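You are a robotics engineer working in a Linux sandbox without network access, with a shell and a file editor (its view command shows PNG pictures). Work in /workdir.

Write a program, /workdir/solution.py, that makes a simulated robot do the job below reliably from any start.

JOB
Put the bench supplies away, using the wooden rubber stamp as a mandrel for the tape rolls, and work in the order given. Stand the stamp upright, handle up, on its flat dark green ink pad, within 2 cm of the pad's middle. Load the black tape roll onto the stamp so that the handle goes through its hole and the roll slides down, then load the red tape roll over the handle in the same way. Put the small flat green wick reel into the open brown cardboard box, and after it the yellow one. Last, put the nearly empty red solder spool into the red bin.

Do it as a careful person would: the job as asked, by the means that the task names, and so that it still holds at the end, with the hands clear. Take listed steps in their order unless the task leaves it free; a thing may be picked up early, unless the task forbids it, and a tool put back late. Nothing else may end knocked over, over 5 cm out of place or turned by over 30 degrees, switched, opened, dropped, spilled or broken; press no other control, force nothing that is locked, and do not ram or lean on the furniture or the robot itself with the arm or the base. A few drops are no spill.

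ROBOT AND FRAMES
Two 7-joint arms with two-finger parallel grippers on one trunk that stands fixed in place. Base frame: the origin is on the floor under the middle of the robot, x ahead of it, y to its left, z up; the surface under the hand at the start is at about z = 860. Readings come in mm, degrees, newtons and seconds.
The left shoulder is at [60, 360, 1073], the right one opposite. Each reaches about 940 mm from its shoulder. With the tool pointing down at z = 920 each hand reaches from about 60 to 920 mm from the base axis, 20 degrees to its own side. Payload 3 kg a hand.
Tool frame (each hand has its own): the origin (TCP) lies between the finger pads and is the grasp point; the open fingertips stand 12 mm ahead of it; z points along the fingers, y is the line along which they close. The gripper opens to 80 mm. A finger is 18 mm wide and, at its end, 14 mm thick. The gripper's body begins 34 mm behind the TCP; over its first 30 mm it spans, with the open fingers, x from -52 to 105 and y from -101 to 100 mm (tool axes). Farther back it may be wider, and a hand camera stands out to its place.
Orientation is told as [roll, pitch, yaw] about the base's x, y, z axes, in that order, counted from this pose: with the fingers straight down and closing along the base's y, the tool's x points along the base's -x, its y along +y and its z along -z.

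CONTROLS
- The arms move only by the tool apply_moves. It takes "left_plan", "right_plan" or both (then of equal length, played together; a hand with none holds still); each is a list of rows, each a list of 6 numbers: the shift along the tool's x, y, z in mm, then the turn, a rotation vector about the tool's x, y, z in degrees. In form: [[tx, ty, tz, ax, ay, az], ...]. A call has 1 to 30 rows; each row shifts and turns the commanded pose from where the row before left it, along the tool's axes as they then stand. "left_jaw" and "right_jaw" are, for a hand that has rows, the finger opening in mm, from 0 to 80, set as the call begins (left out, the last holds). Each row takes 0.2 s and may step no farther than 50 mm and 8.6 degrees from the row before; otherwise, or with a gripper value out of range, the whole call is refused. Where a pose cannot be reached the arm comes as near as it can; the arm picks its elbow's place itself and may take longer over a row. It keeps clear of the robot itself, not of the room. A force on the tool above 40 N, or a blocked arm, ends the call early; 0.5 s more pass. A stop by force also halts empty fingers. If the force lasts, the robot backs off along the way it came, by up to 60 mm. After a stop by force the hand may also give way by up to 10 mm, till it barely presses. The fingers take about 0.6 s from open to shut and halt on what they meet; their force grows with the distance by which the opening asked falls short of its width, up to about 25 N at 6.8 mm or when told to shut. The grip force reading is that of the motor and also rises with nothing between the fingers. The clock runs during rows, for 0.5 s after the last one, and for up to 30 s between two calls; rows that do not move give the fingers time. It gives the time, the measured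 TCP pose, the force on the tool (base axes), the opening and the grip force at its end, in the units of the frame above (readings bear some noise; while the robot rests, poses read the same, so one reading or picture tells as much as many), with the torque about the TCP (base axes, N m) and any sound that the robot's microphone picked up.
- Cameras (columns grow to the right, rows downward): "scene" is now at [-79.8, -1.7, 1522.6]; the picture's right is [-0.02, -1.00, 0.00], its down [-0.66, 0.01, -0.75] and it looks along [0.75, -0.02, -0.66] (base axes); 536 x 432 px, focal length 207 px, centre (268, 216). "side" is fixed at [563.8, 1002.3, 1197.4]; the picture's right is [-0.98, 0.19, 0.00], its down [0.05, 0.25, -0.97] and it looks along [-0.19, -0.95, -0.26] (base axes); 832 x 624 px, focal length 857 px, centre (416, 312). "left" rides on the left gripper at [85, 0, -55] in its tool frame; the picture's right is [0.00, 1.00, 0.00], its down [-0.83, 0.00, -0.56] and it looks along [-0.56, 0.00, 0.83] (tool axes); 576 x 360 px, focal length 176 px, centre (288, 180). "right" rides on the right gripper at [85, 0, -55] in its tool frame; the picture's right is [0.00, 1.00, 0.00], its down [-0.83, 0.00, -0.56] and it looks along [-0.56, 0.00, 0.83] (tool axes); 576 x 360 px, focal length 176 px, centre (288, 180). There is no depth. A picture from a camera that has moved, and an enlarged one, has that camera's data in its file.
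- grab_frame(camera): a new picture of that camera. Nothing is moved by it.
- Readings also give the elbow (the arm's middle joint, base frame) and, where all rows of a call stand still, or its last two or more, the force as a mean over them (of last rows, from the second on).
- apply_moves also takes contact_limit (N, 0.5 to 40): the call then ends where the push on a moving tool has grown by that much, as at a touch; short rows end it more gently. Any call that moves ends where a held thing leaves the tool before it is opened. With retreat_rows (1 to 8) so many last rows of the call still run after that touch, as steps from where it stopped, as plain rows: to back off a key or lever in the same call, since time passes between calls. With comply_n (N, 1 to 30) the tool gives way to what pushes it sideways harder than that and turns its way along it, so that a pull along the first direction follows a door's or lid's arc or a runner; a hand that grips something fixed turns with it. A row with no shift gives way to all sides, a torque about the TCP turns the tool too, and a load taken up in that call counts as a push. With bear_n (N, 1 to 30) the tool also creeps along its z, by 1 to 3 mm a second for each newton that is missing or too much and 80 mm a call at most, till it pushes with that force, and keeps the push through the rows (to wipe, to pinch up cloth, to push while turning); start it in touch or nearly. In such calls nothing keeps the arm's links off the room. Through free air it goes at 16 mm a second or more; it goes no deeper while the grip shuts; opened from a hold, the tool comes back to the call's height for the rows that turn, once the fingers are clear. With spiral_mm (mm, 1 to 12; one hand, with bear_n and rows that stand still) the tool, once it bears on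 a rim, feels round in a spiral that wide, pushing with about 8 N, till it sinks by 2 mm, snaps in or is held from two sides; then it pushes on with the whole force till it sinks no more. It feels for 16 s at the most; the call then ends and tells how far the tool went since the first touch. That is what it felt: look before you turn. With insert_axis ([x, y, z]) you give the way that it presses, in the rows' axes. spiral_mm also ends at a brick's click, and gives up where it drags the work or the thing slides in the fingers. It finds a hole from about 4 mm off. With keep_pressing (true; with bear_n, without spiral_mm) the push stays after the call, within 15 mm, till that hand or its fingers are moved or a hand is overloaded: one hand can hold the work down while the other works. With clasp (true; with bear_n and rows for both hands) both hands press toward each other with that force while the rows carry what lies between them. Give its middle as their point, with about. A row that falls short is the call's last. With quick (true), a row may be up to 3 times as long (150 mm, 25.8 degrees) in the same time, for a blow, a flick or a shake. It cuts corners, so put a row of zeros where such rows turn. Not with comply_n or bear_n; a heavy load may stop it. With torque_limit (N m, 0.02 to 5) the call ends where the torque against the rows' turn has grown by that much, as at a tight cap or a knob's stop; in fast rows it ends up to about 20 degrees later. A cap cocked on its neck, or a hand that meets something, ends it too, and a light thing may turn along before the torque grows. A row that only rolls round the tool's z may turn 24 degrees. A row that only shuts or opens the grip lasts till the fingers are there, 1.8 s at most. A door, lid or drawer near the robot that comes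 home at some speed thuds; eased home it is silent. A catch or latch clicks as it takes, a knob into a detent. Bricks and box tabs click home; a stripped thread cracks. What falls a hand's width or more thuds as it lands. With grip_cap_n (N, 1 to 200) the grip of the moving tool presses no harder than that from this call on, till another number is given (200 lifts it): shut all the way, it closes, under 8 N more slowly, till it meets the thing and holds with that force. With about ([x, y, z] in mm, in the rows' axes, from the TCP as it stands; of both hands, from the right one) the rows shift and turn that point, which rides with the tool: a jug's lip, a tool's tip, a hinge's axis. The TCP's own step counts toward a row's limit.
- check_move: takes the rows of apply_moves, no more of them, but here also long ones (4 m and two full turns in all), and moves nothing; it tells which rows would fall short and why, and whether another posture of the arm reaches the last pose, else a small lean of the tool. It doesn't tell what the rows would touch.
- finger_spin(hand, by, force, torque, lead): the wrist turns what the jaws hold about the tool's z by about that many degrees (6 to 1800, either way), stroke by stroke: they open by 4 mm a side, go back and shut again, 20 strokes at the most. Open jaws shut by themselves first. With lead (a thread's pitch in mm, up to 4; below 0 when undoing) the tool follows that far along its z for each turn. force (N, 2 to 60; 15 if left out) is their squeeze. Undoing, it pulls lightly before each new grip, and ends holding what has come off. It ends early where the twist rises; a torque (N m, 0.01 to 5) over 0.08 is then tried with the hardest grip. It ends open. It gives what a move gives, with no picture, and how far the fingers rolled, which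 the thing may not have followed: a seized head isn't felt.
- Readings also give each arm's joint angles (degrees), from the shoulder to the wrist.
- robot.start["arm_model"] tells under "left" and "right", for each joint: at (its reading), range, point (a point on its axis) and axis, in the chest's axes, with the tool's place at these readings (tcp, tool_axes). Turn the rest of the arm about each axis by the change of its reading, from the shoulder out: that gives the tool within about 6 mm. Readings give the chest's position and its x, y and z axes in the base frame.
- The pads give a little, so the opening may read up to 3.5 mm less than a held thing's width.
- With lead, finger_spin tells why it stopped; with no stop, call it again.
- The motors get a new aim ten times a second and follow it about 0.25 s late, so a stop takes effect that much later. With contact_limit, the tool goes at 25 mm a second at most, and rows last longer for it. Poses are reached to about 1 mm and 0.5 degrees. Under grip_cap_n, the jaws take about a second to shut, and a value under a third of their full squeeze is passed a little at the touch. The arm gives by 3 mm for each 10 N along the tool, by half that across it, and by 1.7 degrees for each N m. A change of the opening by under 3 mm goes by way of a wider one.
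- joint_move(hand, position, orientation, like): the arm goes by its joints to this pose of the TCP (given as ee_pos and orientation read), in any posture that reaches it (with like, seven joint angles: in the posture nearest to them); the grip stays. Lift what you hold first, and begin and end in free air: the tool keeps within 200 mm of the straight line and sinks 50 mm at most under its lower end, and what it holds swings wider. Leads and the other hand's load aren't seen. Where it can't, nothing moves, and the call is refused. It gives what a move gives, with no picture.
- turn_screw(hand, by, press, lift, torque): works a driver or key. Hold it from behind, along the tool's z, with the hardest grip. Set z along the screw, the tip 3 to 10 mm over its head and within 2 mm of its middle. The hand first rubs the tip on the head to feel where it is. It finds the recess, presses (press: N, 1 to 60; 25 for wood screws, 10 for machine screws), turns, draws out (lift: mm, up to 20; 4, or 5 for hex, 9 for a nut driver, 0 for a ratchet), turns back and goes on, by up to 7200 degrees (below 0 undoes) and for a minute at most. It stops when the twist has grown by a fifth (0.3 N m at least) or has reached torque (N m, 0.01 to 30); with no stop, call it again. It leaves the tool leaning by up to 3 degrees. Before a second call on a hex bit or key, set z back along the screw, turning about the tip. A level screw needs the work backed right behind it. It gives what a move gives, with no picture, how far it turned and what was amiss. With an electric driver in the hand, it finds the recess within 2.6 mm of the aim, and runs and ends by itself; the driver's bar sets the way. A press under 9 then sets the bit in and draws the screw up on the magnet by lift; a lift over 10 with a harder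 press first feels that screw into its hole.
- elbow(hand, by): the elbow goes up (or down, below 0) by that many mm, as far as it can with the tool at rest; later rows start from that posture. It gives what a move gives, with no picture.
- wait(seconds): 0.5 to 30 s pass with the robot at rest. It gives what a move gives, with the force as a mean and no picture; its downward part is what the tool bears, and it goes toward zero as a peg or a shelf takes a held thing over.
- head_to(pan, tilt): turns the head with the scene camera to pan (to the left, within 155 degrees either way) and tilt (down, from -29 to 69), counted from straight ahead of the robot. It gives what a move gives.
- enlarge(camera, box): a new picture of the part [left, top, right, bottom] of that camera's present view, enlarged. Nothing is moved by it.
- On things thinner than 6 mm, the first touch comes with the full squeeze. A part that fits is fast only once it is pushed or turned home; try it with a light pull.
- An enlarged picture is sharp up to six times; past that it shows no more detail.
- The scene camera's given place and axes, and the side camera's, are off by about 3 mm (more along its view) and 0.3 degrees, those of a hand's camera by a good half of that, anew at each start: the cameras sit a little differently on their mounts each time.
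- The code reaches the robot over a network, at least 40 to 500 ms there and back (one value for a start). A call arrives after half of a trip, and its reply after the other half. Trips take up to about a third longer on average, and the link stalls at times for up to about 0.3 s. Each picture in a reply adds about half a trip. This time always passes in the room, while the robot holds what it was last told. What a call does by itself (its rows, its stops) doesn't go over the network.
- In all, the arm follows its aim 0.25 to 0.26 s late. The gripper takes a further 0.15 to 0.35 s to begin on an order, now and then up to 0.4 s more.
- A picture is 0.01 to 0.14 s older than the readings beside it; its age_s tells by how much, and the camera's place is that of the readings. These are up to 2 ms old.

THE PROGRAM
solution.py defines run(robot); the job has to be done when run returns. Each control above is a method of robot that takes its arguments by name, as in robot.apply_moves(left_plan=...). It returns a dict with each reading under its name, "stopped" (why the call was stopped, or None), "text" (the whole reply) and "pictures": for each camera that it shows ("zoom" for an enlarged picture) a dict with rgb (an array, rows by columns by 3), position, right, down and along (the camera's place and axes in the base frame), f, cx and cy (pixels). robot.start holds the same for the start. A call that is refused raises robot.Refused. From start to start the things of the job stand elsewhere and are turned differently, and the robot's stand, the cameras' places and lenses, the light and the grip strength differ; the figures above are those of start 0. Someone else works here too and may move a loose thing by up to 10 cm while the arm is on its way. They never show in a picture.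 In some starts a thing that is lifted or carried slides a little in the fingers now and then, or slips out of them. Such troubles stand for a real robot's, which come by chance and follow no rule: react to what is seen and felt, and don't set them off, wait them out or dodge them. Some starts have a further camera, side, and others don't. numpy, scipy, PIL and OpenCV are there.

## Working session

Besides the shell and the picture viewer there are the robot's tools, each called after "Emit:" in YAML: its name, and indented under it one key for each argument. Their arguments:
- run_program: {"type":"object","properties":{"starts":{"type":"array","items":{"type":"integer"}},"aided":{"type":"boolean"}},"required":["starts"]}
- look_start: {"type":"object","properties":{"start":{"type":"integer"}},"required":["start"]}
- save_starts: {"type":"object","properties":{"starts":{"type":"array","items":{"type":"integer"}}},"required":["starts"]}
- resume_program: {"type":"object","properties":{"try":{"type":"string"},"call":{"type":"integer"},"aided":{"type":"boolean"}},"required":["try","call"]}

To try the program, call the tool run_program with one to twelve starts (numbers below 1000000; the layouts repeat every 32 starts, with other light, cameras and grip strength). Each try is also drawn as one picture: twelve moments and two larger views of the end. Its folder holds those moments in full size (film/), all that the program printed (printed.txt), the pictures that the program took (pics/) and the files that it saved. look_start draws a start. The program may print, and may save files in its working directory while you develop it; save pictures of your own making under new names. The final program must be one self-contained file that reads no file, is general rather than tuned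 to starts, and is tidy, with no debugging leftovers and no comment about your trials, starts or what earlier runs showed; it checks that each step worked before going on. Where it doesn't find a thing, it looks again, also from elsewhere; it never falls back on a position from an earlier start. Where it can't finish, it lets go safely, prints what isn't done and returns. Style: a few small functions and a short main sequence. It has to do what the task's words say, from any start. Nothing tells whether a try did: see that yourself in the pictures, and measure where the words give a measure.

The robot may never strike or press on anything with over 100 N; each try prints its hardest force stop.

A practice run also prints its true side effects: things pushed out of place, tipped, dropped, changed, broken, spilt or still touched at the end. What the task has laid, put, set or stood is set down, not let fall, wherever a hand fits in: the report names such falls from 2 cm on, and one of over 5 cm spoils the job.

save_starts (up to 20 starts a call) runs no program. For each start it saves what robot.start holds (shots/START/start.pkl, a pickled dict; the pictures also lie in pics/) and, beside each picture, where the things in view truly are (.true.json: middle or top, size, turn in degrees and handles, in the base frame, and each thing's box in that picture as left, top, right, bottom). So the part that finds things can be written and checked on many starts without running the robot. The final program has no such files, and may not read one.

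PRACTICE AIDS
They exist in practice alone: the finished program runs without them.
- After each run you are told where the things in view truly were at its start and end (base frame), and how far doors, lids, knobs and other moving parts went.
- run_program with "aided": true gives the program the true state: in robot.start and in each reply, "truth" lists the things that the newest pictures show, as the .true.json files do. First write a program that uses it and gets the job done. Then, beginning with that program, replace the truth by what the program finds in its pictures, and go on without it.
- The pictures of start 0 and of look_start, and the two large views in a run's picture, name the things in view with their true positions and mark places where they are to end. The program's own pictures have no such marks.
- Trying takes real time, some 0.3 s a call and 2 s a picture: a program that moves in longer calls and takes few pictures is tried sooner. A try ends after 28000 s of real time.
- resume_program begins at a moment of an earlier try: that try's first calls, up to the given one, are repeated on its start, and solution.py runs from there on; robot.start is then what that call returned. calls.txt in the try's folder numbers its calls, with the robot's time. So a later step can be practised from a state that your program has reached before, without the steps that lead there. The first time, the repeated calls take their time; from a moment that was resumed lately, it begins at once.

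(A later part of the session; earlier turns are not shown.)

```bash
cd /workdir/dev; cat parts/a_shapes* parts/b_vision*
```

```text
"""Put the bench supplies away: stamp on its pad, tapes on the stamp, reels in the box, spool in the bin.

Things are found by fitting their shapes to the colours in the hand cameras' pictures.
Lengths are in mm and angles in degrees, in the base frame. A pose is [x, y, z, roll, pitch, yaw],
of a hand's grasp point or of a thing's middle.
"""
import contextlib
import itertools
from collections import deque, namedtuple

import cv2
import numpy as np
from scipy.optimize import minimize
from scipy.spatial import ConvexHull
from scipy.spatial.transform import Rotation

BENCH = 860.0
CARRY = 950.0
HOVER = 1000.0
ATTEMPTS = 30

# What goes where, how high over the bench that bears it, and how far off its middle it may be.
Step = namedtuple("Step", "thing target height slack")
STEPS = [Step("stamp", "pad", 10.5, 14), Step("black tape", "stamp", 23, 14), Step("red tape", "stamp", 23, 14),
         Step("green reel", "box", 4, 45), Step("yellow reel", "box", 4, 45), Step("spool", "bin", 4, 30)]

# The grasp point over the thing's foot, its width there, the fingers' opening and force, the hand's greatest lean.
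Grip = namedtuple("Grip", "height width opening force lean")
GRIPS = {"stamp": Grip(27.8, 11, 50, 12, 14), "lying stamp": Grip(47, 25, 50, 200, 66),
         "black tape": Grip(17, 61, 80, 200, 66), "red tape": Grip(17, 61, 80, 200, 66),
         "green reel": Grip(14, 45, 64, 200, 66), "yellow reel": Grip(14, 45, 64, 200, 66),
         "spool": Grip(42, 61, 80, 200, 66)}


# ---------------------------------------------------------------- shapes

def drum(*rings, y=0.0):
    """Corner points of a round convex body, from (radius, height) rings."""
    a = np.linspace(0, 2 * np.pi, 28, endpoint=False)
    return np.vstack([np.c_[r * np.cos(a), y + r * np.sin(a), np.full_like(a, z)] for r, z in rings])


def block(xs, ys, zs):
    return np.array(list(itertools.product(xs, ys, zs)), float)


def tape(colour):
    return [(colour, drum((31, 0), (31, 19))), ("core", drum((20.3, 19))), ("core", drum((20.3, 0)))]


def reel(colour):
    return [(colour, drum((21.5, 0), (23, 2), (23, 7), (21.5, 9))), ("label", drum((16, 9)))]


def flange(outer, inner):
    return [("red", drum((31, outer), (31, inner))), ("label", drum((22, outer))),
            ("red", drum((6, outer + (outer - inner) / 20)))]


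def tray(colour, x, y, z):
    walls = [block((s * x, s * (x - 3)), (-y, y), (0, z)) for s in (1, -1)]
    walls += [block((-x, x), (s * y, s * (y - 3)), (0, z)) for s in (1, -1)]
    return [(colour, part) for part in [block((-x, x), (-y, y), (0, 3))] + walls]


def finger_pad(side):
    return "black", np.vstack([block((-9, 9), (side * 40.5, side * 49), (17.5,)),
                               block((-6, 6), (side * 40, side * 49.3), (0,))])


# Each shape is a list of convex parts with their colours, the first in the colour that is looked for.
SHAPES = {
    "fingers": [finger_pad(1), finger_pad(-1)],
    "panel": [("red", drum((19, 81), (19, 90), (13, 92.5))), ("red", drum((12, 59), (12, 62), (2, 80), y=65))],
    "bin": tray("red", 55, 40, 35),
    "box": tray("wood", 60, 42.5, 40),
    "spool": flange(42, 40) + flange(0, 2) + [("any", drum((18, 2), (18, 40)))],
    "red tape": tape("red"),
    "black tape": tape("dark"),
    "pad": [("green", block((-27.6, 27.6), (-18.6, 18.6), (8, 10.5)))],
    "green reel": reel("green"),
    "yellow reel": reel("yellow"),
    "stamp": [("wood", block((-20, 20), (-8.8, 8.8), (12,))), ("any", block((-20, 20), (-8.8, 8.8), (3, 12))),
              ("wood", drum((5.1, 12), (5.1, 33))), ("wood", drum((5.1, 33), (12.5, 47), (10.7, 60)))],
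}
HALF = {name: max(part[:, 2].max() for _, part in parts) / 2 for name, parts in SHAPES.items()}
THINGS = [name for name in SHAPES if name != "fingers"]
TRAYS = ("bin", "box")
OBLONG = TRAYS + ("pad", "stamp")

# The fixed equipment and the free bench before it, counted from under the panel's emergency stop.
EQUIPMENT = [block((-55, 55), (-110, 320), (0, 52)),      # control panel
             block((-16, 16), (45, 305), (0, 80)),        # its switches
             block((-22, 22), (-22, 22), (0, 93)),        # emergency stop
             block((25, 160), (355, 1400), (0, 95)),      # conveyor
             block((-35, 25), (775, 910), (0, 90)),       # air cylinders and hoses
             block((-90, -40), (1215, 1265), (0, 900))]   # post
FREE_BENCH = np.array([[-345, -20], [-110, 1200]])


def axes(pose):
    return Rotation.from_euler("xyz", pose[..., 3:], degrees=True).as_matrix()


def pose_of(point, matrix):
    roll, yaw = np.arctan2(matrix[2, 1], matrix[2, 2]), np.arctan2(matrix[1, 0], matrix[0, 0])
    return np.r_[point, np.degrees([roll, np.arcsin(np.clip(-matrix[2, 0], -1, 1)), yaw])]


def nudged(pose, change):
    """A pose after a shift and a turn (a rotation vector), both in base axes."""
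    if not change[3:].any():
        return pose + change
    return pose_of(pose[:3] + change[:3], Rotation.from_rotvec(change[3:], degrees=True).as_matrix() @ axes(pose))


def levelled(pose):
    return np.r_[pose[:3], 180 * np.round(pose[3:5] / 180), pose[5]]


def at_height(pose, z):
    return np.r_[pose[:2], z, pose[3:]]


def apart(a, b):
    return float(np.hypot(*(a[:2] - b[:2])))


def posed(name, pose):
    """The parts of a shape in the base frame."""
    turn = axes(pose)
    return [(colour, (part - [0, 0, HALF[name]]) @ turn.T + pose[:3]) for colour, part in SHAPES[name]]


def corners(name, pose):
    return np.vstack([part for _, part in posed(name, pose)])


def top(name, pose):
    return corners(name, pose)[:, 2].max()


def bottom(name, pose):
    return min(corners(name, pose)[:, 2].min(), pose[2] - HALF[name] * axes(pose)[2, 2])


def resting(name, pose, z=BENCH):
    """The pose raised or lowered until the thing rests at that height."""
    return at_height(pose, pose[2] + z - bottom(name, pose))


def upward(name, pose):
    """The axis of a thing; the round ones may be either way up."""
    axis = axes(pose)[:, 2]
    return -axis if axis[2] < 0 and name not in OBLONG else axis


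def tilt(name, pose):
    return np.degrees(np.arccos(np.clip(upward(name, pose)[2], -1, 1)))


def toppled(name, place, heading):
    """The ways in which a thing may lie on its side on the bench, with its axis toward that heading."""
    turns = [(88, 0, heading + 90)] + ([(0, 101, heading)] if name == "stamp" else [])
    return [resting(name, np.r_[place[:3], turn]) for turn in turns]


def settled(name, pose):
    """The nearest ways in which a thing may rest on the bench."""
    if tilt(name, pose) < 45:
        return [resting(name, levelled(pose))]
    x, y, _ = axes(pose)[:, 2]
    return toppled(name, pose, np.degrees(np.arctan2(y, x)))


def beside(points, part):
    """How far points lie outside a part, seen from above (below 0: over it)."""
    edges = ConvexHull(part[:, :2], qhull_options="QJ").equations
    return (points[..., :2] @ edges[:, :2].T + edges[:, 2]).max(-1)


def clearance(points, parts):
    """For each set of points, the least room to the parts when it comes straight down."""
    room = np.full(points.shape[:-2], 50.0)
    for part in parts:
        if beside(points[..., 0, :], part).min() < 300:
            room = np.minimum(room, np.maximum(beside(points, part), points[..., 2] - part[:, 2].max()).min(-1))
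    return room


# ---------------------------------------------------------------- seeing

BACK, OWN, MARK, UNKNOWN = range(4)
PATCH = 200
GOOD = 0.58
SLIDES = np.eye(6)[:2]
SPIN, TIPS = 2 * np.eye(6)[5], 2 * np.eye(6)[3:5]


def ramp(value, low, high):
    return np.clip((value - low) / (high - low), 0, 1)


def colour_maps(rgb):
    """How far each pixel has each colour (0 to 1), with the bench's grey taken as white."""
    rgb = np.float32(rgb)
    grey = rgb[(rgb.min(2) > 0.7 * rgb.max(2)) & (rgb.max(2) > 70) & (rgb.max(2) < 250)]
    white = np.percentile(grey, 60, axis=0) if len(grey) > 500 else np.full(3, 180)
    hue, sat, value = cv2.split(cv2.cvtColor(rgb / np.float32(white), cv2.COLOR_RGB2HSV))

    def tint(middle, width, full):
        off = np.abs((hue - middle + 180) % 360 - 180)
        return ramp(off, width + 3, width - 3) * ramp(sat, 0.3 * full, 0.7 * full)

    return {"red": tint(-2, 17, 0.6), "wood": tint(27, 11, 0.5), "yellow": tint(53, 13, 0.6),
            "green": tint(135, 40, 0.3) * ramp(value, 0.1, 0.2), "core": tint(38, 16, 0.4),
            "black": ramp(value, 0.6, 0.45) * ramp(sat, 0.2, 0.1),
            "dark": ramp(value, 0.75, 0.55) * ramp(sat, 0.25, 0.15)}


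def fill(canvas, pixels, label):
    fixed = np.int32(np.clip(pixels - 0.5, -3e4, 3e4) * 16)
    cv2.fillConvexPoly(canvas, cv2.convexHull(fixed), label, shift=4)


def sample(image, pixels):
    return cv2.remap(image, np.float32(pixels - 0.5), None, cv2.INTER_LINEAR)


class View:
    """One picture, sorted into colours, with its camera."""

    def __init__(self, picture):
        self.eye = np.array(picture["position"], float)
        self.axes = np.array([picture["right"], picture["down"], picture["along"]], float)
        self.focal, self.centre = picture["f"], np.array([picture["cx"], picture["cy"]])
        self.colours = colour_maps(picture["rgb"])
        self.open = np.ones(picture["rgb"].shape[:2], np.uint8)

    def project(self, points):
        local = (points - self.eye) @ self.axes.T
        return self.centre + self.focal * local[..., :2] / np.maximum(local[..., 2:], 1)

    def ways(self, pose):
        """Pose changes that move a thing across, down and deeper into the picture."""
        ray = (pose[:3] - self.eye) / np.linalg.norm(pose[:3] - self.eye)
        return [np.r_[way, 0, 0, 0] for way in (self.axes[0], np.cross(ray, self.axes[0]), 2 * ray)]


class Match:
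    """Compares one shape with a patch of a view, among the parts of the other things."""

    def __init__(self, view, name, pose, others, margin):
        self.view, self.name, self.colour = view, name, SHAPES[name][0][0]
        pixels = view.project(corners(name, pose))
        per_mm = view.focal / max((pose[:3] - view.eye) @ view.axes[2], 30)
        size = np.ptp(pixels, axis=0).max() + 2 * margin * per_mm
        self.corner, self.scale = (pixels.min(0) + pixels.max(0) - size) / 2, PATCH / size
        self.halo = 2 * int(6 * per_mm * self.scale) + 3
        grid = self.corner + (np.dstack(np.mgrid[:PATCH, :PATCH][::-1]) + 0.5) / self.scale
        self.seen, self.open = sample(view.colours[self.colour], grid), sample(view.open, grid) > 0
        self.core = sample(view.colours["core"], grid) if "tape" in name else 0
        stray = self.seen * (0.2 if self.colour == "dark" else 1)  # the bench's slots and shadows are dark too
        self.costs = np.stack([stray, 1 - self.seen, self.seen - self.core, np.minimum(1 - self.seen, 0.3)]) * self.open
        self.cells = np.arange(PATCH * PATCH)
        self.backdrop = []
        for colour, part in others:
            alike = colour == self.colour or (colour, self.colour) == ("core", "wood")
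            outline = self.outline(part)
            if (outline.max(0) > 0).all() and (outline.min(0) < PATCH).all():
                self.backdrop.append((part[:, 2].max(), outline, UNKNOWN if alike else BACK))

    def outline(self, part):
        return (self.view.project(part) - self.corner) * self.scale

    def draw(self, pose, alone=False):
        """What each pixel of the patch should show: near parts cover far ones, and high things low ones."""
        labels, parts = {self.colour: OWN, "any": UNKNOWN}, posed(self.name, pose)
        if self.name not in TRAYS:
            parts.sort(key=lambda item: -np.linalg.norm(item[1].mean(0) - self.view.eye))
        heights = itertools.accumulate((part[:, 2].max() for _, part in parts), max)
        layers = [(z, self.outline(part), labels.get(colour, MARK)) for z, (colour, part) in zip(heights, parts)]
        canvas = np.zeros((PATCH, PATCH), np.uint8)
        for _, outline, label in sorted(layers + ([] if alone else self.backdrop), key=lambda layer: layer[0]):
            fill(canvas, outline, label)
        return canvas

    def cost(self, pose):
        return self.costs.take(self.draw(pose).ravel().astype(int) * PATCH * PATCH + self.cells).sum()

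    def refine(self, pose, ways, *steps):
        """Walks downhill along the given pose changes, afresh with each length of step."""
        for step in steps:
            simplex = step * np.eye(len(ways) + 1)[:, 1:]
            best = minimize(lambda amounts: self.cost(nudged(pose, amounts @ ways)), simplex[0], method="Nelder-Mead",
                            options={"initial_simplex": simplex, "xatol": step / 4, "fatol": np.inf})
            pose = nudged(pose, best.x @ ways)
        return pose

    def uncovered(self, pose):
        """The share of the shape's colour that neither the hand nor another thing covers."""
        return ((self.draw(pose) == OWN) & self.open).sum() / max((self.draw(pose, alone=True) == OWN).sum(), 200)

    def quality(self, pose):
        """Near 1 where the colour fills the shape, but neither its labels nor its surroundings."""
        labels, whole = self.draw(pose), self.draw(pose, alone=True)
        own, marks = (labels == OWN) & self.open, (labels == MARK) & self.open
        if self.uncovered(pose) < 0.25:
            return 0.0
        if self.colour == "dark":
            return float(self.seen[own].mean() * ramp(self.core[marks].sum(), 0, 0.25 * marks.sum() + 1))
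        halo = (cv2.dilate(whole, np.ones((self.halo, self.halo))) > 0) & (labels == BACK) & self.open
        stray = [self.seen[region].mean() for region in (marks, halo) if region.sum() > 20]
        return float(self.seen[own].mean() * np.prod(1 - np.array(stray)))


def fit(view, name, starts, others, free=False):
    """The best pose near the given ones, with its quality. Only a free fit changes height and tilt."""
    ways = [*view.ways(starts[0]), *TIPS] if free else [*SLIDES]
    if name in OBLONG or free:
        ways.append(SPIN)
    match = Match(view, name, starts[0], others, margin=25)
    pose = min((match.refine(start, ways, 8) for start in starts), key=match.cost)
    match = Match(view, name, pose, others, margin=12)
    pose = match.refine(pose, ways, 4, 1)
    if not BENCH - 12 < pose[2] < BENCH + 110 or apart(pose, starts[0]) > 80:
        return pose, 0.0
    quality = match.quality(pose)
    if free:  # what has nothing else to lie on lies on the bench
        low, low_quality = fit(view, name, settled(name, pose), others)
        alone = all(beside(corners(name, low), part).min() > 2 for _, part in others)
        if pose[2] < low[2] + 3 or (alone and low_quality > quality - 0.15):
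            return low, low_quality
    return pose, quality


def stances(name, place, free):
    """The ways in which a thing may rest at a place; if free, also toppled."""
    turns = [(0, 0, yaw) for yaw in ((0, 45, 90, 135) if name in OBLONG else (0,))]
    if free:
        turns += [(88, 0, yaw) for yaw in range(0, 360, 45)] + ([(180, 0, 0)] if "reel" in name else [])
    return [resting(name, np.r_[place, turn], place[2]) for turn in turns]


def search(view, name, area, others, free=False, floor=BENCH):
    """The best pose on that floor anywhere in an area [[x0, x1], [y0, y1]], with its quality."""
    colour, part = SHAPES[name][0]
    x, y = np.meshgrid(np.arange(*area[0], 4.0), np.arange(*area[1], 4.0), indexing="ij")
    unclaimed = view.open.copy()
    for other, points in others:
        if other in (colour, "core"):
            fill(unclaimed, view.project(points), 0)
    places = np.dstack([x, y, np.full_like(x, floor + 1.4 * HALF[name])])
    density = sample(view.colours[colour] * unclaimed, view.project(places))
    density = cv2.GaussianBlur(density, (0, 0), 1 + np.ptp(part[:, 1]) / 10)
    best = None, 0.0
    for _ in range(5):
        i, j = np.unravel_index(density.argmax(), density.shape)
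        if density[i, j] < 0.08 or best[1] > 0.85:
            break
        pose, quality = fit(view, name, stances(name, [x[i, j], y[i, j], floor], free), others, free)
        inside = (area[:, 0] - 30 < pose[:2]).all() and (pose[:2] < area[:, 1] + 30).all()
        distinct = all(beside(pose, points) > 0 for other, points in others if other == colour)
        if quality > best[1] and inside and distinct:
            best = pose, quality
        density[np.hypot(x - x[i, j], y - y[i, j]) < 55] = 0
    return best
```

```bash
cd /workdir/dev; cat parts/c_hand* parts/d_cell*
```

```text
# ---------------------------------------------------------------- the arms

def tool_axes(pose):
    return axes(pose) @ np.diag([-1.0, 1, -1])


def from_tool(points, poses):
    """Points of the tool frame in the base frame, for one hand pose or for many."""
    return points @ np.swapaxes(tool_axes(poses), -1, -2) + poses[..., None, :3]


def hand_outline(gap):
    """Convex parts of the gripper that its own camera sees, in the tool frame."""
    parts = [block((-21, 21), (-101, 101), (-33, -60))]
    for side in (1, -1):
        tip, root = side * (gap / 2 + np.array([-1, 15])), side * (gap / 2 + np.array([13, 41]))
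        parts += [block((-11, 11), tip, (13, -7)),
                  np.vstack([block((-11, 11), tip, (-4,)), block((-15, 15), root, (-34,))])]
    return parts


def hand_underside(gap):
    """Points on all that the hand and wrist could touch with on their way down, in the tool frame."""
    faces = [block(np.linspace(-20, 20, 7), np.linspace(-101, 101, 35), (-34,)),
             block(np.linspace(-54, -30, 5), np.linspace(-21, 21, 7), (-42,)),
             block(np.linspace(72, 107, 7), np.linspace(-13, 13, 5), (-46,)),
             drum((55, -100), (130, -207))]
    for z, out in ((12, 0), (12, 5), (12, 10), (12, 14), (4, 14), (-4, 14), (-10, 18.5), (-16, 23), (-21, 26.5)):
        faces.append(block(np.linspace(-9, 9, 4), (gap / 2 + out, -gap / 2 - out), (z,)))
    return np.vstack(faces)


def over_bench(pose):
    return from_tool(hand_underside(80), pose)[:, 2].min() > BENCH


class Arm:
    def __init__(self, robot, name):
        self.robot, self.name, self.side = robot, name, 1 if name == "left" else -1
        self.shoulder = np.array([60.0, 360 * self.side, 1073])
        self.rest = np.array([430.0, 480 * self.side, 1170, 0, 0, 0])
        self.mount_errors = []
        self.missed = deque(maxlen=3)  # poses that it lately failed to get to
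        self.read(robot.start)

    def read(self, reply):
        self.pose = np.array([*reply[f"{self.name}_ee_pos"], *reply[f"{self.name}_orientation"]], float)
        middle = self.middle_yaw(self.pose)
        self.pose[5] = middle + (self.pose[5] - middle + 180) % 360 - 180
        self.gap = reply[f"{self.name}_finger_gap"]

    def middle_yaw(self, point):
        """The yaw in the middle of the wrist's range."""
        x, y = point[:2] - self.shoulder[:2]
        return np.degrees(np.arctan2(y, x)) - 45 * self.side

    def yaws(self, point):
        return self.middle_yaw(point) + np.arange(-144, 145, 4)

    def reaches(self, pose):
        along = tool_axes(pose)[:, 2]
        flange = pose[:3] - 207 * along - self.shoulder
        wrist = np.hypot(np.linalg.norm(np.cross(flange, along)) - 88, flange @ along)
        outward = flange[:2] @ along[:2] / np.linalg.norm(flange[:2])
        turn = abs(pose[5] - self.middle_yaw(pose))
        return wrist < 708 and outward < 0.6 and turn < 146 and self.side * pose[1] > -260

    def awkwardness(self, pose):
        """Grows with the turn to a pose, near the ends of the wrist's range, and where the arm failed before."""
        strain = max(abs(pose[5] - self.middle_yaw(pose)) - 100, 0)
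        failures = sum(apart(pose, missed) < 30 and abs(pose[5] - missed[5]) < 25 for missed in self.missed)
        return 0.01 * abs(pose[5] - self.pose[5]) + 0.15 * strain + 15 * failures

    def move(self, *goals, step=40, jaw=None, **options):
        """Goes straight through the goals; gives the reason if it was stopped."""
        path = [self.pose]
        for goal in goals:
            change = goal - path[-1]
            count = max(np.linalg.norm(change[:3]) / step, np.linalg.norm(change[3:]) / 7.5, 1)
            path += list(np.linspace(path[-1], goal, int(np.ceil(count)) + 1)[1:])
        rows = [[*tool_axes(a).T @ (b[:3] - a[:3]),
                 *Rotation.from_matrix(tool_axes(a).T @ tool_axes(b)).as_rotvec(degrees=True)]
                for a, b in zip(path, path[1:])]
        if jaw is not None:
            options[f"{self.name}_jaw"] = float(jaw)
        for first in range(0, len(rows), 30):
            plan = {f"{self.name}_plan": np.array(rows[first:first + 30]).tolist()}
            try:
                reply = self.robot.apply_moves(**plan, **options)
            except self.robot.Refused:
                return "refused"
            self.read(reply)
            if reply["stopped"]:
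                return reply["stopped"]
        return None

    def settle(self, goal, within=1.5, **options):
        """Goes to the goal and corrects by the measured pose; true if it got there."""
        for tolerance in (within, within, within, 4):
            if self.move(goal, **options):
                break
            if np.linalg.norm(self.pose - goal) < tolerance:
                return True
        self.missed.append(goal)
        return False

    def jaws(self, opening, **options):
        return self.move(self.pose, self.pose, jaw=opening, **options)

    def unwind(self):
        """Goes to rest by the joints, into the posture in which it began."""
        self.move(at_height(self.pose, self.rest[2]), step=20)
        with contextlib.suppress(self.robot.Refused):
            self.read(self.robot.joint_move(hand=self.name, position=self.rest[:3].tolist(), orientation=[0, 0, 0],
                                            like=self.robot.start[f"{self.name}_joint angles"]))

    def travel(self, goal, jaw=None):
        """With an empty hand: up, and over to a goal that is high enough to be free; true if it got there."""
        if self.pose[2] < HOVER - 10:
            self.move(at_height(self.pose, HOVER), step=20)
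        if self.settle(goal, within=4, jaw=jaw):
            return True
        self.unwind()
        return False

    def park(self):
        """True once the arm is out of the way."""
        if np.linalg.norm(self.pose - self.rest) > 20:
            self.travel(self.rest, jaw=80)
        return apart(self.pose, self.rest) < 50

    def look(self):
        """A view from the hand's camera. How that sits on its mount is measured on the open fingers."""
        view = View(self.robot.grab_frame(camera=self.name)["pictures"][self.name])
        if self.gap > 79 and len(self.mount_errors) < 7:
            expected = np.r_[from_tool(np.array([[0, 0, 12 - HALF["fingers"]]]), self.pose)[0], self.pose[3:]]
            match = Match(view, "fingers", expected, [], margin=10)
            seen = match.refine(expected, view.ways(expected), 2, 0.5)
            if match.quality(seen) > 0.7:
                self.mount_errors.append(tool_axes(self.pose).T @ (seen - expected)[:3])
        if self.mount_errors:
            view.eye -= tool_axes(self.pose) @ np.median(self.mount_errors, axis=0)
        for part in hand_outline(self.gap):
            fill(view.open, view.project(from_tool(part, self.pose)), 0)
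        return view


class Hold:
    """How a thing sits in a hand, centred and squared by the fingers."""

    def __init__(self, name, grip, thing, hand):
        self.name, self.grip = name, grip
        to_tool = tool_axes(hand).T
        self.offset = to_tool @ (thing[:3] - hand[:3]) * [1, 0, 1]
        x, _, z = to_tool @ upward(name, thing)
        self.pitch = np.degrees(np.arctan2(x, -z))  # of the hand, when the thing is upright
        upright = tool_axes(np.array([0, 0, 0, 0, self.pitch, 0]))
        self.turn = upright.T @ axes(levelled(pose_of(np.zeros(3), upright @ to_tool @ axes(thing))))

    def thing(self, hand):
        return pose_of(hand[:3] + tool_axes(hand) @ self.offset, tool_axes(hand) @ self.turn)

    def hands(self, foot, yaws):
        """Hand poses that stand the thing on that point, as upright as the bench lets the hand hold it."""
        for pitch in np.linspace(self.pitch, 0, 25):
            thing = self.thing(np.array([0, 0, 0, 0, pitch, 0]))
            z = foot[2] - bottom(self.name, thing)
            if abs(pitch) < 22 or over_bench(np.array([0, 0, z, 0, pitch, 0])):
                break
        turns = zip(yaws, np.cos(np.radians(yaws)), np.sin(np.radians(yaws)))
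        return [np.array([foot[0] - thing[0] * c, foot[1] - thing[0] * s, z, 0, pitch, yaw]) for yaw, c, s in turns]


# ---------------------------------------------------------------- what is known of the bench

LOOKOUTS = [(x, y, z) for x, z in ((520, 1170), (620, 1100), (480, 1060)) for y in (-380, -120, 380, 120)]


class Cell:
    """The arms, where the things are, what rests on what, and what is held."""

    def __init__(self, robot):
        self.robot = robot
        self.arms = [Arm(robot, "left"), Arm(robot, "right")]
        self.busy = self.arms[1]
        self.poses = {}
        self.support = {}
        self.hold = None
        self.missing = set(THINGS)  # to be looked for
        self.unsure = set()         # may lie in any way

    def riders(self, name):
        """The things that were put on or into this one, and those on them."""
        direct = [thing for thing, base in self.support.items() if base == name]
        return direct + [rider for thing in direct for rider in self.riders(thing)]

    def parts(self, *but):
        return [part for name, pose in self.poses.items() if name not in but for part in posed(name, pose)]

    def obstacles(self, *but):
        corner = np.r_[self.poses["panel"][:2], BENCH]
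        return [part for _, part in self.parts("panel", *but)] + [part + corner for part in EQUIPMENT]

    def obstacles_at(self, name, foot, *but):
        """What the hand has to mind when it holds a thing with its foot there."""
        mandrel = ["stamp"] if apart(self.poses["stamp"], foot) < 14 else []
        return [part for part in self.obstacles(name, *mandrel, *but) if part[:, 2].max() > foot[2] + 3]

    def area(self):
        return FREE_BENCH + self.poses["panel"][:2, None]

    def lose(self, name):
        """Marks a thing as to be looked for, with the tapes on it."""
        for thing in [name] + ([] if name in TRAYS else self.riders(name)):
            self.support.pop(thing, None)
            self.missing.add(thing)
            if thing in GRIPS:
                self.unsure.add(thing)

    def shift(self, names, by):
        for name in names:
            self.poses[name] = self.poses[name] + np.r_[by[:2], 0, 0, 0, 0]

    def notice(self, view, name, anywhere=True):
        """Takes a thing's pose from a view; true if it shows there."""
        old, riders, free = self.poses.get(name), self.riders(name), name in self.unsure
        pose, quality = (None, 0) if old is None else fit(view, name, [old], self.parts(name), free)
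        if (name in self.missing or quality < (0.8 if free else GOOD)) and anywhere and name not in self.support:
            area = np.array([[550, 1000], [-900, -300]]) if name == "panel" else self.area()
            found = search(view, name, area, self.parts(name, *riders), free)
            pose, quality = max((pose, quality), found, key=lambda result: result[1])
        if quality < GOOD:
            return False
        self.poses[name] = pose
        self.missing.discard(name)
        if name in TRAYS and riders and apart(pose, old) > 8:
            self.shift(riders, pose - old)
        return True

    def notice_stack(self, view, name):
        """Like notice, for a thing that stands on another: if they were moved together, the top one shows where."""
        before, stack = dict(self.poses), [self.support[name], name] + self.riders(name)
        if self.notice(view, name) and apart(self.poses[name], before[name]) < 8:
            return True
        self.poses, last = dict(before), stack[-1]
        pose, quality = search(view, last, self.area(), self.parts(*stack), floor=bottom(last, before[last]))
        if quality > GOOD:
            self.shift(stack, pose - before[last])
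            if self.notice(view, name) and (self.hidden(view, stack[0]) or self.notice(view, stack[0], anywhere=False)):
                return True
        self.poses = before
        return False

    def notice_held(self, view, arm):
        """Measures how the held thing sits in the fingers; true if it shows there."""
        name, pose = self.hold.name, self.hold.thing(arm.pose)
        x, y, _ = tool_axes(arm.pose).T
        deeper = view.ways(pose)[2][:3]
        ways = [np.r_[way, 0, 0, 0] for way in (np.cross(deeper / 2, y), deeper)] + [np.r_[0, 0, 0, 2 * y]]
        match = Match(view, name, pose, self.parts(name), margin=20)
        self.poses[name] = pose = pose if name == "stamp" else match.refine(pose, ways, 4, 1)
        if match.quality(pose) < GOOD:
            return False
        self.hold = Hold(name, self.hold.grip, pose, arm.pose)
        return True

    def observe(self, arm):
        """A view, with the held thing and the loose things nearby measured in it; none if the held one isn't seen."""
        view = arm.look()
        if self.hold and not self.notice_held(view, arm):
            return None
        taken = {"panel", self.hold and self.hold.name, self.support.get("stamp"), *self.support, *self.unsure}
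        for name in THINGS:
            if name not in taken and apart(self.poses[name], view.eye + 60 * view.axes[2]) < 200:
                self.notice(view, name, anywhere=False)
        return view

    def hidden(self, view, name):
        """True if a thing, at its last place, is mostly behind others."""
        return Match(view, name, self.poses[name], self.parts(name), margin=0).uncovered(self.poses[name]) < 0.35

    def watch(self, arm, name):
        """Looks until a thing shows twice running at the same place; false if it has gone."""
        notice = self.notice_stack if name in self.support else self.notice
        for _ in range(10):
            before = self.poses[name]
            view = self.observe(arm)
            if view is None:
                return False
            if not notice(view, name) and (self.hold or not self.hidden(view, name)):
                self.missing.add(name)
                return False
            if apart(before, self.poses[name]) < 2.5:
                return True
        return False

    def stays(self, view, name, place):
        """False if the view shows that a thing, with those that rest on it, has left its place."""
        group = [name] + self.riders(name)
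        for thing in group:
            pose, quality = fit(view, thing, [self.poses[thing]], self.parts(thing))
            if quality > GOOD and apart(pose, place if thing == name else self.poses[thing]) < 6:
                return True
        return all(self.hidden(view, thing) for thing in group)

    def survey(self):
        """Looks for the missing things: near their last places, then all over the bench; true once all have shown."""
        for name in self.missing & set(self.poses):
            self.lose(name)
        last = [self.poses[name] for name in THINGS if name in self.missing and name in self.poses]
        for x, y, z in [(min(pose[0], 700) + 20, pose[1], 1030) for pose in last] + LOOKOUTS:
            if not self.missing:
                break
            arm = self.take(self.busy if self.busy.side * y > -150 else self.arms[int(y < 0)])
            arm.travel(np.array([x, y, z, 0, 0, 0.0]), jaw=80)
            view = arm.look()
            for name in THINGS:
                if name in self.missing and (name == "panel" or "panel" in self.poses):
                    self.notice(view, name)
        return not self.missing

    def take(self, arm):
        """The arm to work with: the wanted one, once the other is parked."""
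        other = self.arms[arm is self.arms[0]]
        self.busy = arm if other.park() else other
        return self.busy
```

```bash
cd /workdir/dev; cat parts/e_job* parts/z_debug*; cat exp.py
```

```text
# ---------------------------------------------------------------- planning

Plan = namedtuple("Plan", "merit grip grasp room")


def foot_of(cell, name):
    return np.r_[cell.poses[name][:2], bottom(name, cell.poses[name])]


def goal_of(cell, step):
    """Where the step's thing is to have its foot: in the target's middle, on top of what went there before."""
    earlier = [other.thing for other in STEPS[:STEPS.index(step)] if cell.support.get(other.thing) == step.target]
    tops = [top(name, cell.poses[name]) for name in earlier]
    return np.r_[cell.poses[step.target][:2], max(tops + [BENCH + step.height])]


def placed(cell, step):
    """True if the step's thing, as last seen, is where the step wants it."""
    pose, target = cell.poses[step.thing], cell.poses[step.target]
    over = bottom(step.thing, pose) - goal_of(cell, step)[2]
    if step.target in TRAYS:
        return beside(pose, posed(step.target, target)[0][1]) < -5 and over < 15
    return apart(pose, target) < step.slack and tilt(step.thing, pose) < 15 and abs(over) < 7


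def roomiest(arm, poses, gap, obstacles):
    """Of some hand poses, the one in reach that has the most room, and that room."""
    poses = np.array([pose for pose in poses if arm.reaches(pose) and arm.reaches(at_height(pose, HOVER))])
    if not len(poses):
        return None, -100.0
    room = clearance(from_tool(hand_underside(gap), poses), obstacles)
    best = np.argmax(np.minimum(room, 12) + 0.02 * room + 60 * (room > 1.5) - [arm.awkwardness(pose) for pose in poses])
    return poses[best], room[best]


def plan_release(cell, arm, hold, foot):
    return roomiest(arm, hold.hands(foot, arm.yaws(foot)), hold.grip.width + 8, cell.obstacles_at(hold.name, foot))


def plan_delivery(cell, arm, hold, step):
    """The hand pose at the step's goal and its room. A thing held at a steep angle has to be gripped anew."""
    return plan_release(cell, arm, hold, goal_of(cell, step)) if abs(hold.pitch) < 25 else (None, -100.0)


def grasps(arm, name, pose, grip, pitch):
    """Hand poses of that pitch that close across the thing's axis."""
    axis = upward(name, pose)
    point = pose[:3] + (grip.height - HALF[name]) * axis
    point[2] = max(point[2], BENCH + 14) + abs(pitch) / 10
    poses = [np.r_[point, 0, pitch, yaw] for yaw in arm.yaws(point)]
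    along = -axis @ tool_axes(np.array(poses))
    fits = (np.abs(along[:, 1]) < 0.15) & (along[:, 2] > np.cos(np.radians(grip.lean)))
    return list(itertools.compress(poses, fits)) if over_bench(poses[0]) else []


def plan_grasp(cell, arm, step, *without):
    """A grasp with room for the hand, if possible also at the goal; the hand leans only where it must."""
    name, pose = step.thing, cell.poses[step.thing]
    usual = GRIPS["lying stamp" if name == "stamp" and tilt(name, pose) > 20 else name]
    obstacles, best = cell.obstacles_at(name, foot_of(cell, name), *without), Plan(-1000, usual, None, -100.0)
    for grip in (usual, usual._replace(opening=usual.width + (28 if name == "stamp" else 9))):
        for pitch in (0, -10, 10, -20, 20, -30, 30, -45, 45):
            grasp, room = roomiest(arm, grasps(arm, name, pose, grip, pitch), grip.opening, obstacles)
            if grasp is None:
                continue
            hold = Hold(name, grip, pose, grasp)
            room_there = plan_delivery(cell, arm, hold, step)[1]
            askew = abs(hold.pitch - hold.hands(np.array([0, 0, BENCH]), [0])[0][4])
            merit = 3 * min(room, 4) + min(room, 10) + np.clip(room_there, -4, 10) - abs(hold.pitch) / 4 - askew / 2
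            best = max(best, Plan(merit, grip, grasp, room), key=lambda plan: plan.merit)
            if room > 10 and room_there > 4:
                return best
        if best.room > 2:
            break
    return best


def choose_arm(cell, step):
    def merit(arm):
        stretch = max(apart(arm.shoulder, cell.poses[name]) for name in (step.thing, step.target))
        return plan_grasp(cell, arm, step).merit - stretch / 40

    return max(cell.arms, key=merit)


def free_spots(cell, arm, near):
    """Clear places on the bench for the held thing, first those close to the given point."""
    (x0, x1), (y0, y1) = cell.area()
    spots = block(np.arange(x0 + 60, x1, 20), np.arange(y0, y1, 20), (BENCH,))
    spots = spots[[apart(spot, arm.shoulder) < 750 and arm.side * spot[1] > -200 for spot in spots]]
    room = np.min([beside(spots, part) for part in cell.obstacles(cell.hold.name)] +
                  [beside(spots, corners(name, cell.poses[name])) - 100 for name in cell.missing], axis=0)
    return spots[np.argsort(0.1 * np.hypot(*(spots - near[:3]).T[:2]) - np.minimum(room, 75))[:30]]


def vantage(arm, pose):
    """A hand pose from which the camera sees the place under the given one past the held thing."""
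    for turn in sorted(range(-120, 121, 20), key=abs):
        yaw = pose[5] + turn
        shifted = pose + [50 * np.cos(np.radians(yaw)), 50 * np.sin(np.radians(yaw)), 0, 0, 0, turn]
        if arm.reaches(at_height(shifted, HOVER)):
            return shifted
    return pose


# ---------------------------------------------------------------- handling

def approach(cell, arm, step):
    """Comes down round the step's thing in stages, looking and planning anew at each; gives the grip if it did."""
    name = step.thing
    for stage in ("high", "near", "round"):
        before = cell.poses[name]
        _, grip, grasp, room = plan_grasp(cell, arm, step)
        if grasp is None or (stage != "high" and room < 1):
            return None
        if stage == "high" or apart(arm.pose, grasp) > 8 or np.abs(arm.pose - grasp)[3:].max() > 10:
            arrived = arm.travel(at_height(grasp, HOVER), jaw=80)
        if stage != "high":
            arrived = arm.settle(at_height(grasp, top(name, before) + 25), within=3, jaw=grip.opening)
        if arrived and stage == "round":
            arrived = arm.settle(grasp, step=5, contact_limit=6) or arm.pose[2] < grasp[2] + 3
        if not arrived or not cell.watch(arm, name):
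            return None
    if apart(before, cell.poses[name]) > 7:
        return None
    cell.poses[name] = before  # from so low the view is too flat to measure by
    return grip


def pick(cell, arm, step):
    """Takes the step's thing; true once it is gripped."""
    name, grip = step.thing, approach(cell, arm, step)
    if grip is None:
        return False
    if arm.jaws(0, grip_cap_n=grip.force) or abs(arm.gap - grip.width) > 5:
        arm.jaws(grip.opening)
        cell.lose(name)
        return False
    cell.hold = Hold(name, grip, cell.poses[name], arm.pose)
    return True


def slipped(cell, arm):
    return arm.gap < cell.hold.grip.width - 6


def carry(cell, arm, goal):
    """Takes the held thing to over the goal, clear of the things on the way; true if it gets there."""
    name = cell.hold.name
    load = (corners(name, cell.hold.thing(arm.pose)) - arm.pose[:3]) @ tool_axes(arm.pose)
    outline = np.vstack([hand_underside(arm.gap), load])
    route = from_tool(outline, np.linspace(at_height(arm.pose, 0), at_height(goal, 0), 40)).reshape(-1, 3)
    height = max(goal[2], BENCH + 20 - route[:, 2].min())
    for part in cell.obstacles(name)[:-1]:
        height = max(height, part[:, 2].max() + 12 - route[beside(route, part) < 15, 2].min(initial=np.inf))
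    if height > arm.pose[2] + 3 and arm.move(at_height(arm.pose, height), step=15):
        return False
    return arm.settle(at_height(goal, height), within=3, step=30)


def let_go(cell, arm):
    """Opens the fingers. If the stamp goes along with one of them, it is gripped and let go again."""
    name, grip = cell.hold.name, cell.hold.grip
    cell.hold = None
    arm.jaws(grip.opening if name == "stamp" else grip.width + 8)
    for _ in range(8 if name == "stamp" and grip.width < 20 else 0):
        if cell.notice(arm.look(), name, anywhere=False) and apart(cell.poses[name], arm.pose) < 10:
            break
        arm.jaws(0, grip_cap_n=6)
        arm.jaws(grip.opening)


def set_down(cell, arm, foot, depth=12):
    """Lowers the held thing on to that point until it touches, and lets go; true if it did."""
    name, start = cell.hold.name, arm.pose[2]
    goal = cell.hold.hands(foot, [arm.pose[5]])[0]
    if not arm.settle(at_height(goal, start), within=1.2):
        return False
    if arm.settle(at_height(goal, min(goal[2] + 7, start)), step=4, contact_limit=3):
        arm.move(at_height(goal, goal[2] - depth), step=1, contact_limit=2)
    if slipped(cell, arm):
        return False
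    if arm.pose[2] > goal[2] + 6:
        arm.move(at_height(arm.pose, start), step=10)
        return False
    pose = cell.hold.thing(arm.pose)
    floor = bottom(name, pose) if bottom(name, pose) < foot[2] - 5 else foot[2]
    cell.poses[name] = resting(name, levelled(pose), floor)
    cell.unsure.discard(name)
    let_go(cell, arm)
    return True


def sight(cell, arm, step):
    """Carries the held thing to where the camera sees the target close by, looking for it from higher up if need be."""
    for _ in range(4):
        expected, lift = cell.poses[step.target], 100 * (step.target in cell.missing)
        release, room = plan_delivery(cell, arm, cell.hold, step)
        height = max(CARRY, top(step.target, expected) + 32) + lift
        if room < 1 or slipped(cell, arm) or not carry(cell, arm, at_height(vantage(arm, release), height)):
            return False
        if cell.watch(arm, step.target) and apart(expected, cell.poses[step.target]) < 20 and not lift:
            return True
    return False


def deliver(cell, arm, step):
    """Brings the held thing over its target, as that is now seen, and sets it down; true if it did."""
    if placed(cell, step) and abs(cell.hold.pitch) < 25:
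        goal = cell.hold.hands(goal_of(cell, step), [arm.pose[5]])[0]
        arm.move(at_height(arm.pose, max(arm.pose[2], goal[2]) + 4), step=4)
        return set_down(cell, arm, goal_of(cell, step))
    for tries_left in reversed(range(4)):
        if not sight(cell, arm, step):
            return False
        if step.target == "stamp" and not placed(cell, STEPS[0]):
            cell.lose("stamp")
            return False
        target, foot = cell.poses[step.target], goal_of(cell, step)
        release, room = plan_delivery(cell, arm, cell.hold, step)
        if room < 1 or not carry(cell, arm, at_height(release, arm.pose[2])):
            return False
        view = cell.observe(arm)
        ready = view is not None and (cell.stays(view, step.target, target) or not tries_left)
        if ready and set_down(cell, arm, foot, depth=foot[2] - BENCH - step.height + 12):
            return True
    return False


def put_aside(cell, arm, near):
    """Frees the hand: sets the held thing down on the open bench, or notes that it has slipped out."""
    name = cell.hold.name
    for spot in free_spots(cell, arm, near):
        if slipped(cell, arm):
            break
        release, room = plan_release(cell, arm, cell.hold, spot)
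        askew = room > 2 and abs(release[4] - cell.hold.pitch) > 3
        if room > 2 and carry(cell, arm, release) and set_down(cell, arm, spot):
            if askew:
                cell.lose(name)
            return
    if not slipped(cell, arm):
        arm.move(at_height(arm.pose, BENCH + 14), step=3, contact_limit=3)
    cell.poses[name] = resting(name, levelled(cell.hold.thing(arm.pose)))
    cell.lose(name)
    cell.hold = None
    arm.jaws(max(arm.gap + 8, 30))


def check(cell, arm, step):
    """Looks from above whether the thing rests where the step wants it, and if so counts the step as done."""
    arm.travel(at_height(arm.pose, HOVER))
    cell.support[step.thing] = step.target
    view = arm.look()
    seen = cell.notice(view, step.thing)
    cell.notice(view, step.target, anywhere=False)
    if not (seen and placed(cell, step)):
        cell.lose(step.thing)


def make_room(cell, step):
    """Puts aside the thing, of those still to be handled, that most hinders the grasp of the step's own."""
    def room_without(other):
        return max(plan_grasp(cell, arm, step, other.thing).room for arm in cell.arms)

    loose = [other for other in STEPS if other != step and apart(cell.poses[other.thing], cell.poses[step.thing]) < 130
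             and (other.thing not in cell.support or other.thing in cell.riders(step.thing))]
    other = max(loose, key=room_without, default=step)
    if room_without(other) > room_without(step):
        arm = cell.take(choose_arm(cell, other))
        if pick(cell, arm, other):
            cell.support.pop(other.thing, None)
            put_aside(cell, arm, arm.pose)


def attempt(cell, step):
    """One try at a step."""
    arm = cell.take(choose_arm(cell, step))
    if pick(cell, arm, step):
        if deliver(cell, arm, step):
            check(cell, arm, step)
        else:
            put_aside(cell, arm, (cell.poses[step.thing] + cell.poses[step.target]) / 2)
    elif not cell.missing and all(plan_grasp(cell, arm, step).room < 1 for arm in cell.arms):
        if placed(cell, step):
            cell.support[step.thing] = step.target
            cell.unsure.discard(step.thing)
        else:
            make_room(cell, step)
            cell.lose(step.thing)


def open_steps(cell):
    return [step for step in STEPS if step.thing not in cell.support]


def run(robot):
    cell = Cell(robot)
    for _ in range(ATTEMPTS):
        if not open_steps(cell):
            break
        if not cell.survey():
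            print("Not found:", ", ".join(sorted(cell.missing)))
            break
        attempt(cell, open_steps(cell)[0])
    for arm in cell.arms:
        arm.park()
    for step in open_steps(cell):
        print(f"Not done: {step.thing} to {step.target}")


# ================================================================ development only
import pickle as _pk, time as _tm, traceback as _tb
np.set_printoptions(linewidth=200, suppress=True)
_S = {"clock": 0, "truth": {}, "log": [], "cell": None, "depth": 0}
_FULL = {'bin': 'reject bin', 'box': 'shipping box', 'spool': 'nearly empty solder spool', 'red tape': 'insulating tape', 'black tape': 'insulating tape', 'pad': 'ink pad', 'green reel': 'desoldering wick reel', 'yellow reel': 'desoldering wick reel', 'stamp': 'rubber stamp'}
_DROPS = []   # DROPS
_SEED = 0     # SEED


def _say(*a):
    print(f"{_S['clock']:6.1f} " + "  " * _S["depth"], *a)


def _err(name, pose):
    c = [t for t in _S["truth"] if t["name"] == _FULL.get(name)]
    if not c: return ""
    t = min(c, key=lambda t: np.linalg.norm(pose[:3] - t["centre"]))
    return f"ERR {(pose[:3] - t['centre']).round(1)} tilt {tilt(name, pose):.0f}/{t.get('tilt')}"


class _Robot:
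    def __init__(s, r): s.r, s.start = r, r.start
    def __getattr__(s, k):
        f = getattr(s.r, k)
        if k == "Refused": return f
        def g(**a):
            r = f(**a)
            _S["calls"] = _S.get("calls", 0) + 1
            _S["clock"] = r.get("clock", _S["clock"]); _S["reply"] = r
            if r.get("pictures"): _S["truth"] = r.get("truth") or []; _S["pic"] = list(r["pictures"].values())[0]
            return r
        return g


def _wrap(owner, name, show, head=None):
    f = owner[name] if isinstance(owner, dict) else getattr(owner, name)
    def g(*a, **k):
        if head: _say(">", name, head(*a, **k)); _S["depth"] += 1
        try: r = f(*a, **k)
        finally:
            if head: _S["depth"] -= 1
        s = show(r, *a, **k)
        if s is not None: _say(name, s)
        return r
    if isinstance(owner, dict): owner[name] = g
    else: setattr(owner, name, g)


def _look(r, arm):
    c = _S["cell"]
    _S["log"].append(dict(clock=_S["clock"], hand=arm.name, pose=arm.pose.copy(), gap=arm.gap, eye=r.eye.copy(), truth=_S["truth"], poses=dict(c.poses), support=dict(c.support), held=c.hold and c.hold.name,
                          unsure=set(c.unsure), missing=set(c.missing), pic={k: v for k, v in _S["pic"].items() if k != "rgb"}, png=cv2.imencode(".png", _S["pic"]["rgb"])[1]))
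    return f"#{len(_S['log']) - 1} {arm.name} mount {np.median(arm.mount_errors, axis=0).round(1) if arm.mount_errors else None} n={len(arm.mount_errors)} call {_S['calls']}"


_Q = [0]
_names = lambda a: [x.thing if isinstance(x, Step) else x for x in a if isinstance(x, (str, Step))]
_wrap(Match, "quality", lambda r, *a: _Q.__setitem__(0, r))
_wrap(Cell, "notice_stack", lambda r, s, v, n: f"{n} RESULT {r}")
_wrap(globals(), "search", lambda r, v, n, *a, **k: (_Q.__setitem__(0, r[1]), f"{n} q {r[1]:.2f}")[1])
_wrap(Arm, "move", lambda r, s, *g, **k: f"{s.name[0]} {g[-1].round(1)} err {(s.pose - g[-1]).round(1)} gap {s.gap} F {_S['reply'][s.name + '_wrist_force']} {k} " + (f"JOINTS {_S['reply'][s.name + '_joint angles']} " if np.abs(s.pose - g[-1])[3:].max() > 3 else "") + "" + ("STOP " + r[:80] if r else ""))
_wrap(Arm, "look", _look)
_wrap(Arm, "unwind", lambda r, s: f"NOTE {s.name} {s.pose.round(0)} {_S['reply'][s.name + '_joint angles']} {_S['reply']['stopped']}")
_wrap(Cell, "__init__", lambda r, s, *a: _S.__setitem__("cell", s))
_wrap(Cell, "notice", lambda r, s, v, n, **k: (f"{n} {r} q {_Q[0]:.2f} " + (f"{s.poses[n].round(1)} {_err(n, s.poses[n])}" if n in s.poses else "")) if k.get("anywhere", True) else
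      (f"(aside) {n} {_err(n, s.poses[n])}" if r and _S["truth"] and n in _FULL and min([apart(s.poses[n], np.array(t["centre"])) for t in _S["truth"] if t["name"] == _FULL[n]] + [99]) > 5 else None))
_wrap(Cell, "notice_held", lambda r, s, v, a: f"{s.hold.name} {r} q {_Q[0]:.2f} off {s.hold.offset.round(1)} pitch {s.hold.pitch:.1f} {_err(s.hold.name, s.poses[s.hold.name])}")
_wrap(Cell, "stays", lambda r, s, v, n, p: f"{n} RESULT {r} q {_Q[0]:.2f}")
_wrap(Cell, "lose", lambda r, s, n: f"NOTE {n}")
_wrap(globals(), "plan_grasp", lambda r, c, a, s, *w: f"{w or str()}{a.name[0]} {s.thing} {None if r.grasp is None else r.grasp.round(0)} open {r.grip.opening} room {r.room:.1f} merit {r.merit:.0f}")

_carry = carry


def carry(cell, arm, goal):
    """Practice of the recovery: lets the thing fall somewhere on its way, best over another thing."""
    name = cell.hold.name
    if name not in _DROPS:
        return _carry(cell, arm, goal)
    _DROPS.remove(name)
    rng = _S["rng"]
    route = np.linspace(at_height(arm.pose, goal[2]), goal, 60)[3:]
    room = np.min([beside(route, part) for part in cell.obstacles(name)], axis=0)
    weight = np.where(room < 18, 1.0, 0.02)
    spot = route[rng.choice(len(route), p=weight / weight.sum())]
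    if not _carry(cell, arm, spot): return False
    arm.jaws(min(80, arm.gap + 25)); arm.jaws(0)
    _say("NOTE forced drop of", name, "at", arm.pose.round(0))
    return False


for _n in ("pick", "deliver", "put_aside", "check", "attempt", "set_down", "make_room"):
    _wrap(globals(), _n, lambda r, *a, **k: f"RESULT {r} {_names(a)}", lambda *a, **k: _names(a))
_survey = Cell.survey
def _sv(s):
    if not s.missing: return True
    _say("> survey", sorted(s.missing)); r = _survey(s); _say("survey RESULT", r); return r
Cell.survey = _sv
_run = run
ATTEMPTS = 14 + 3 * len(_DROPS)


def run(robot):
    t = _tm.process_time()
    _S["rng"] = np.random.default_rng(int(abs(sum(robot.start["left_ee_pos"])) * 10) + _SEED)
    try:
        _run(_Robot(robot))
    except Exception:
        print("EXCEPTION", _tb.format_exc())
    _say("END cpu", round(_tm.process_time() - t))
    _pk.dump(_S["log"], open("log.pkl", "wb"))
    print("\n" * 3000)


_deliver0 = deliver
_shifted = set()


def deliver(cell, arm, step):
    if step not in _shifted:
        _shifted.add(step)
        base = cell.support.get(step.target, step.target)
        (x0, x1), (y0, y1) = cell.area()
        for _ in range(100):
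            a, d = _S["rng"].uniform(0, 2 * np.pi), _S["rng"].uniform(40, 100)
            shift = np.array([d * np.cos(a), d * np.sin(a), 0, 0, 0, 0])
            p = cell.poses[base] + shift
            group = [base] + cell.riders(base)
            if x0 < p[0] < x1 and min(beside(corners(base, p), part).min() for part in cell.obstacles(step.thing, *group)) > 10:
                break
        for n in group:
            cell.poses[n] = cell.poses[n] + shift
        _say("NOTE belief shifted", group, shift[:2].round())
    return _deliver0(cell, arm, step)
```

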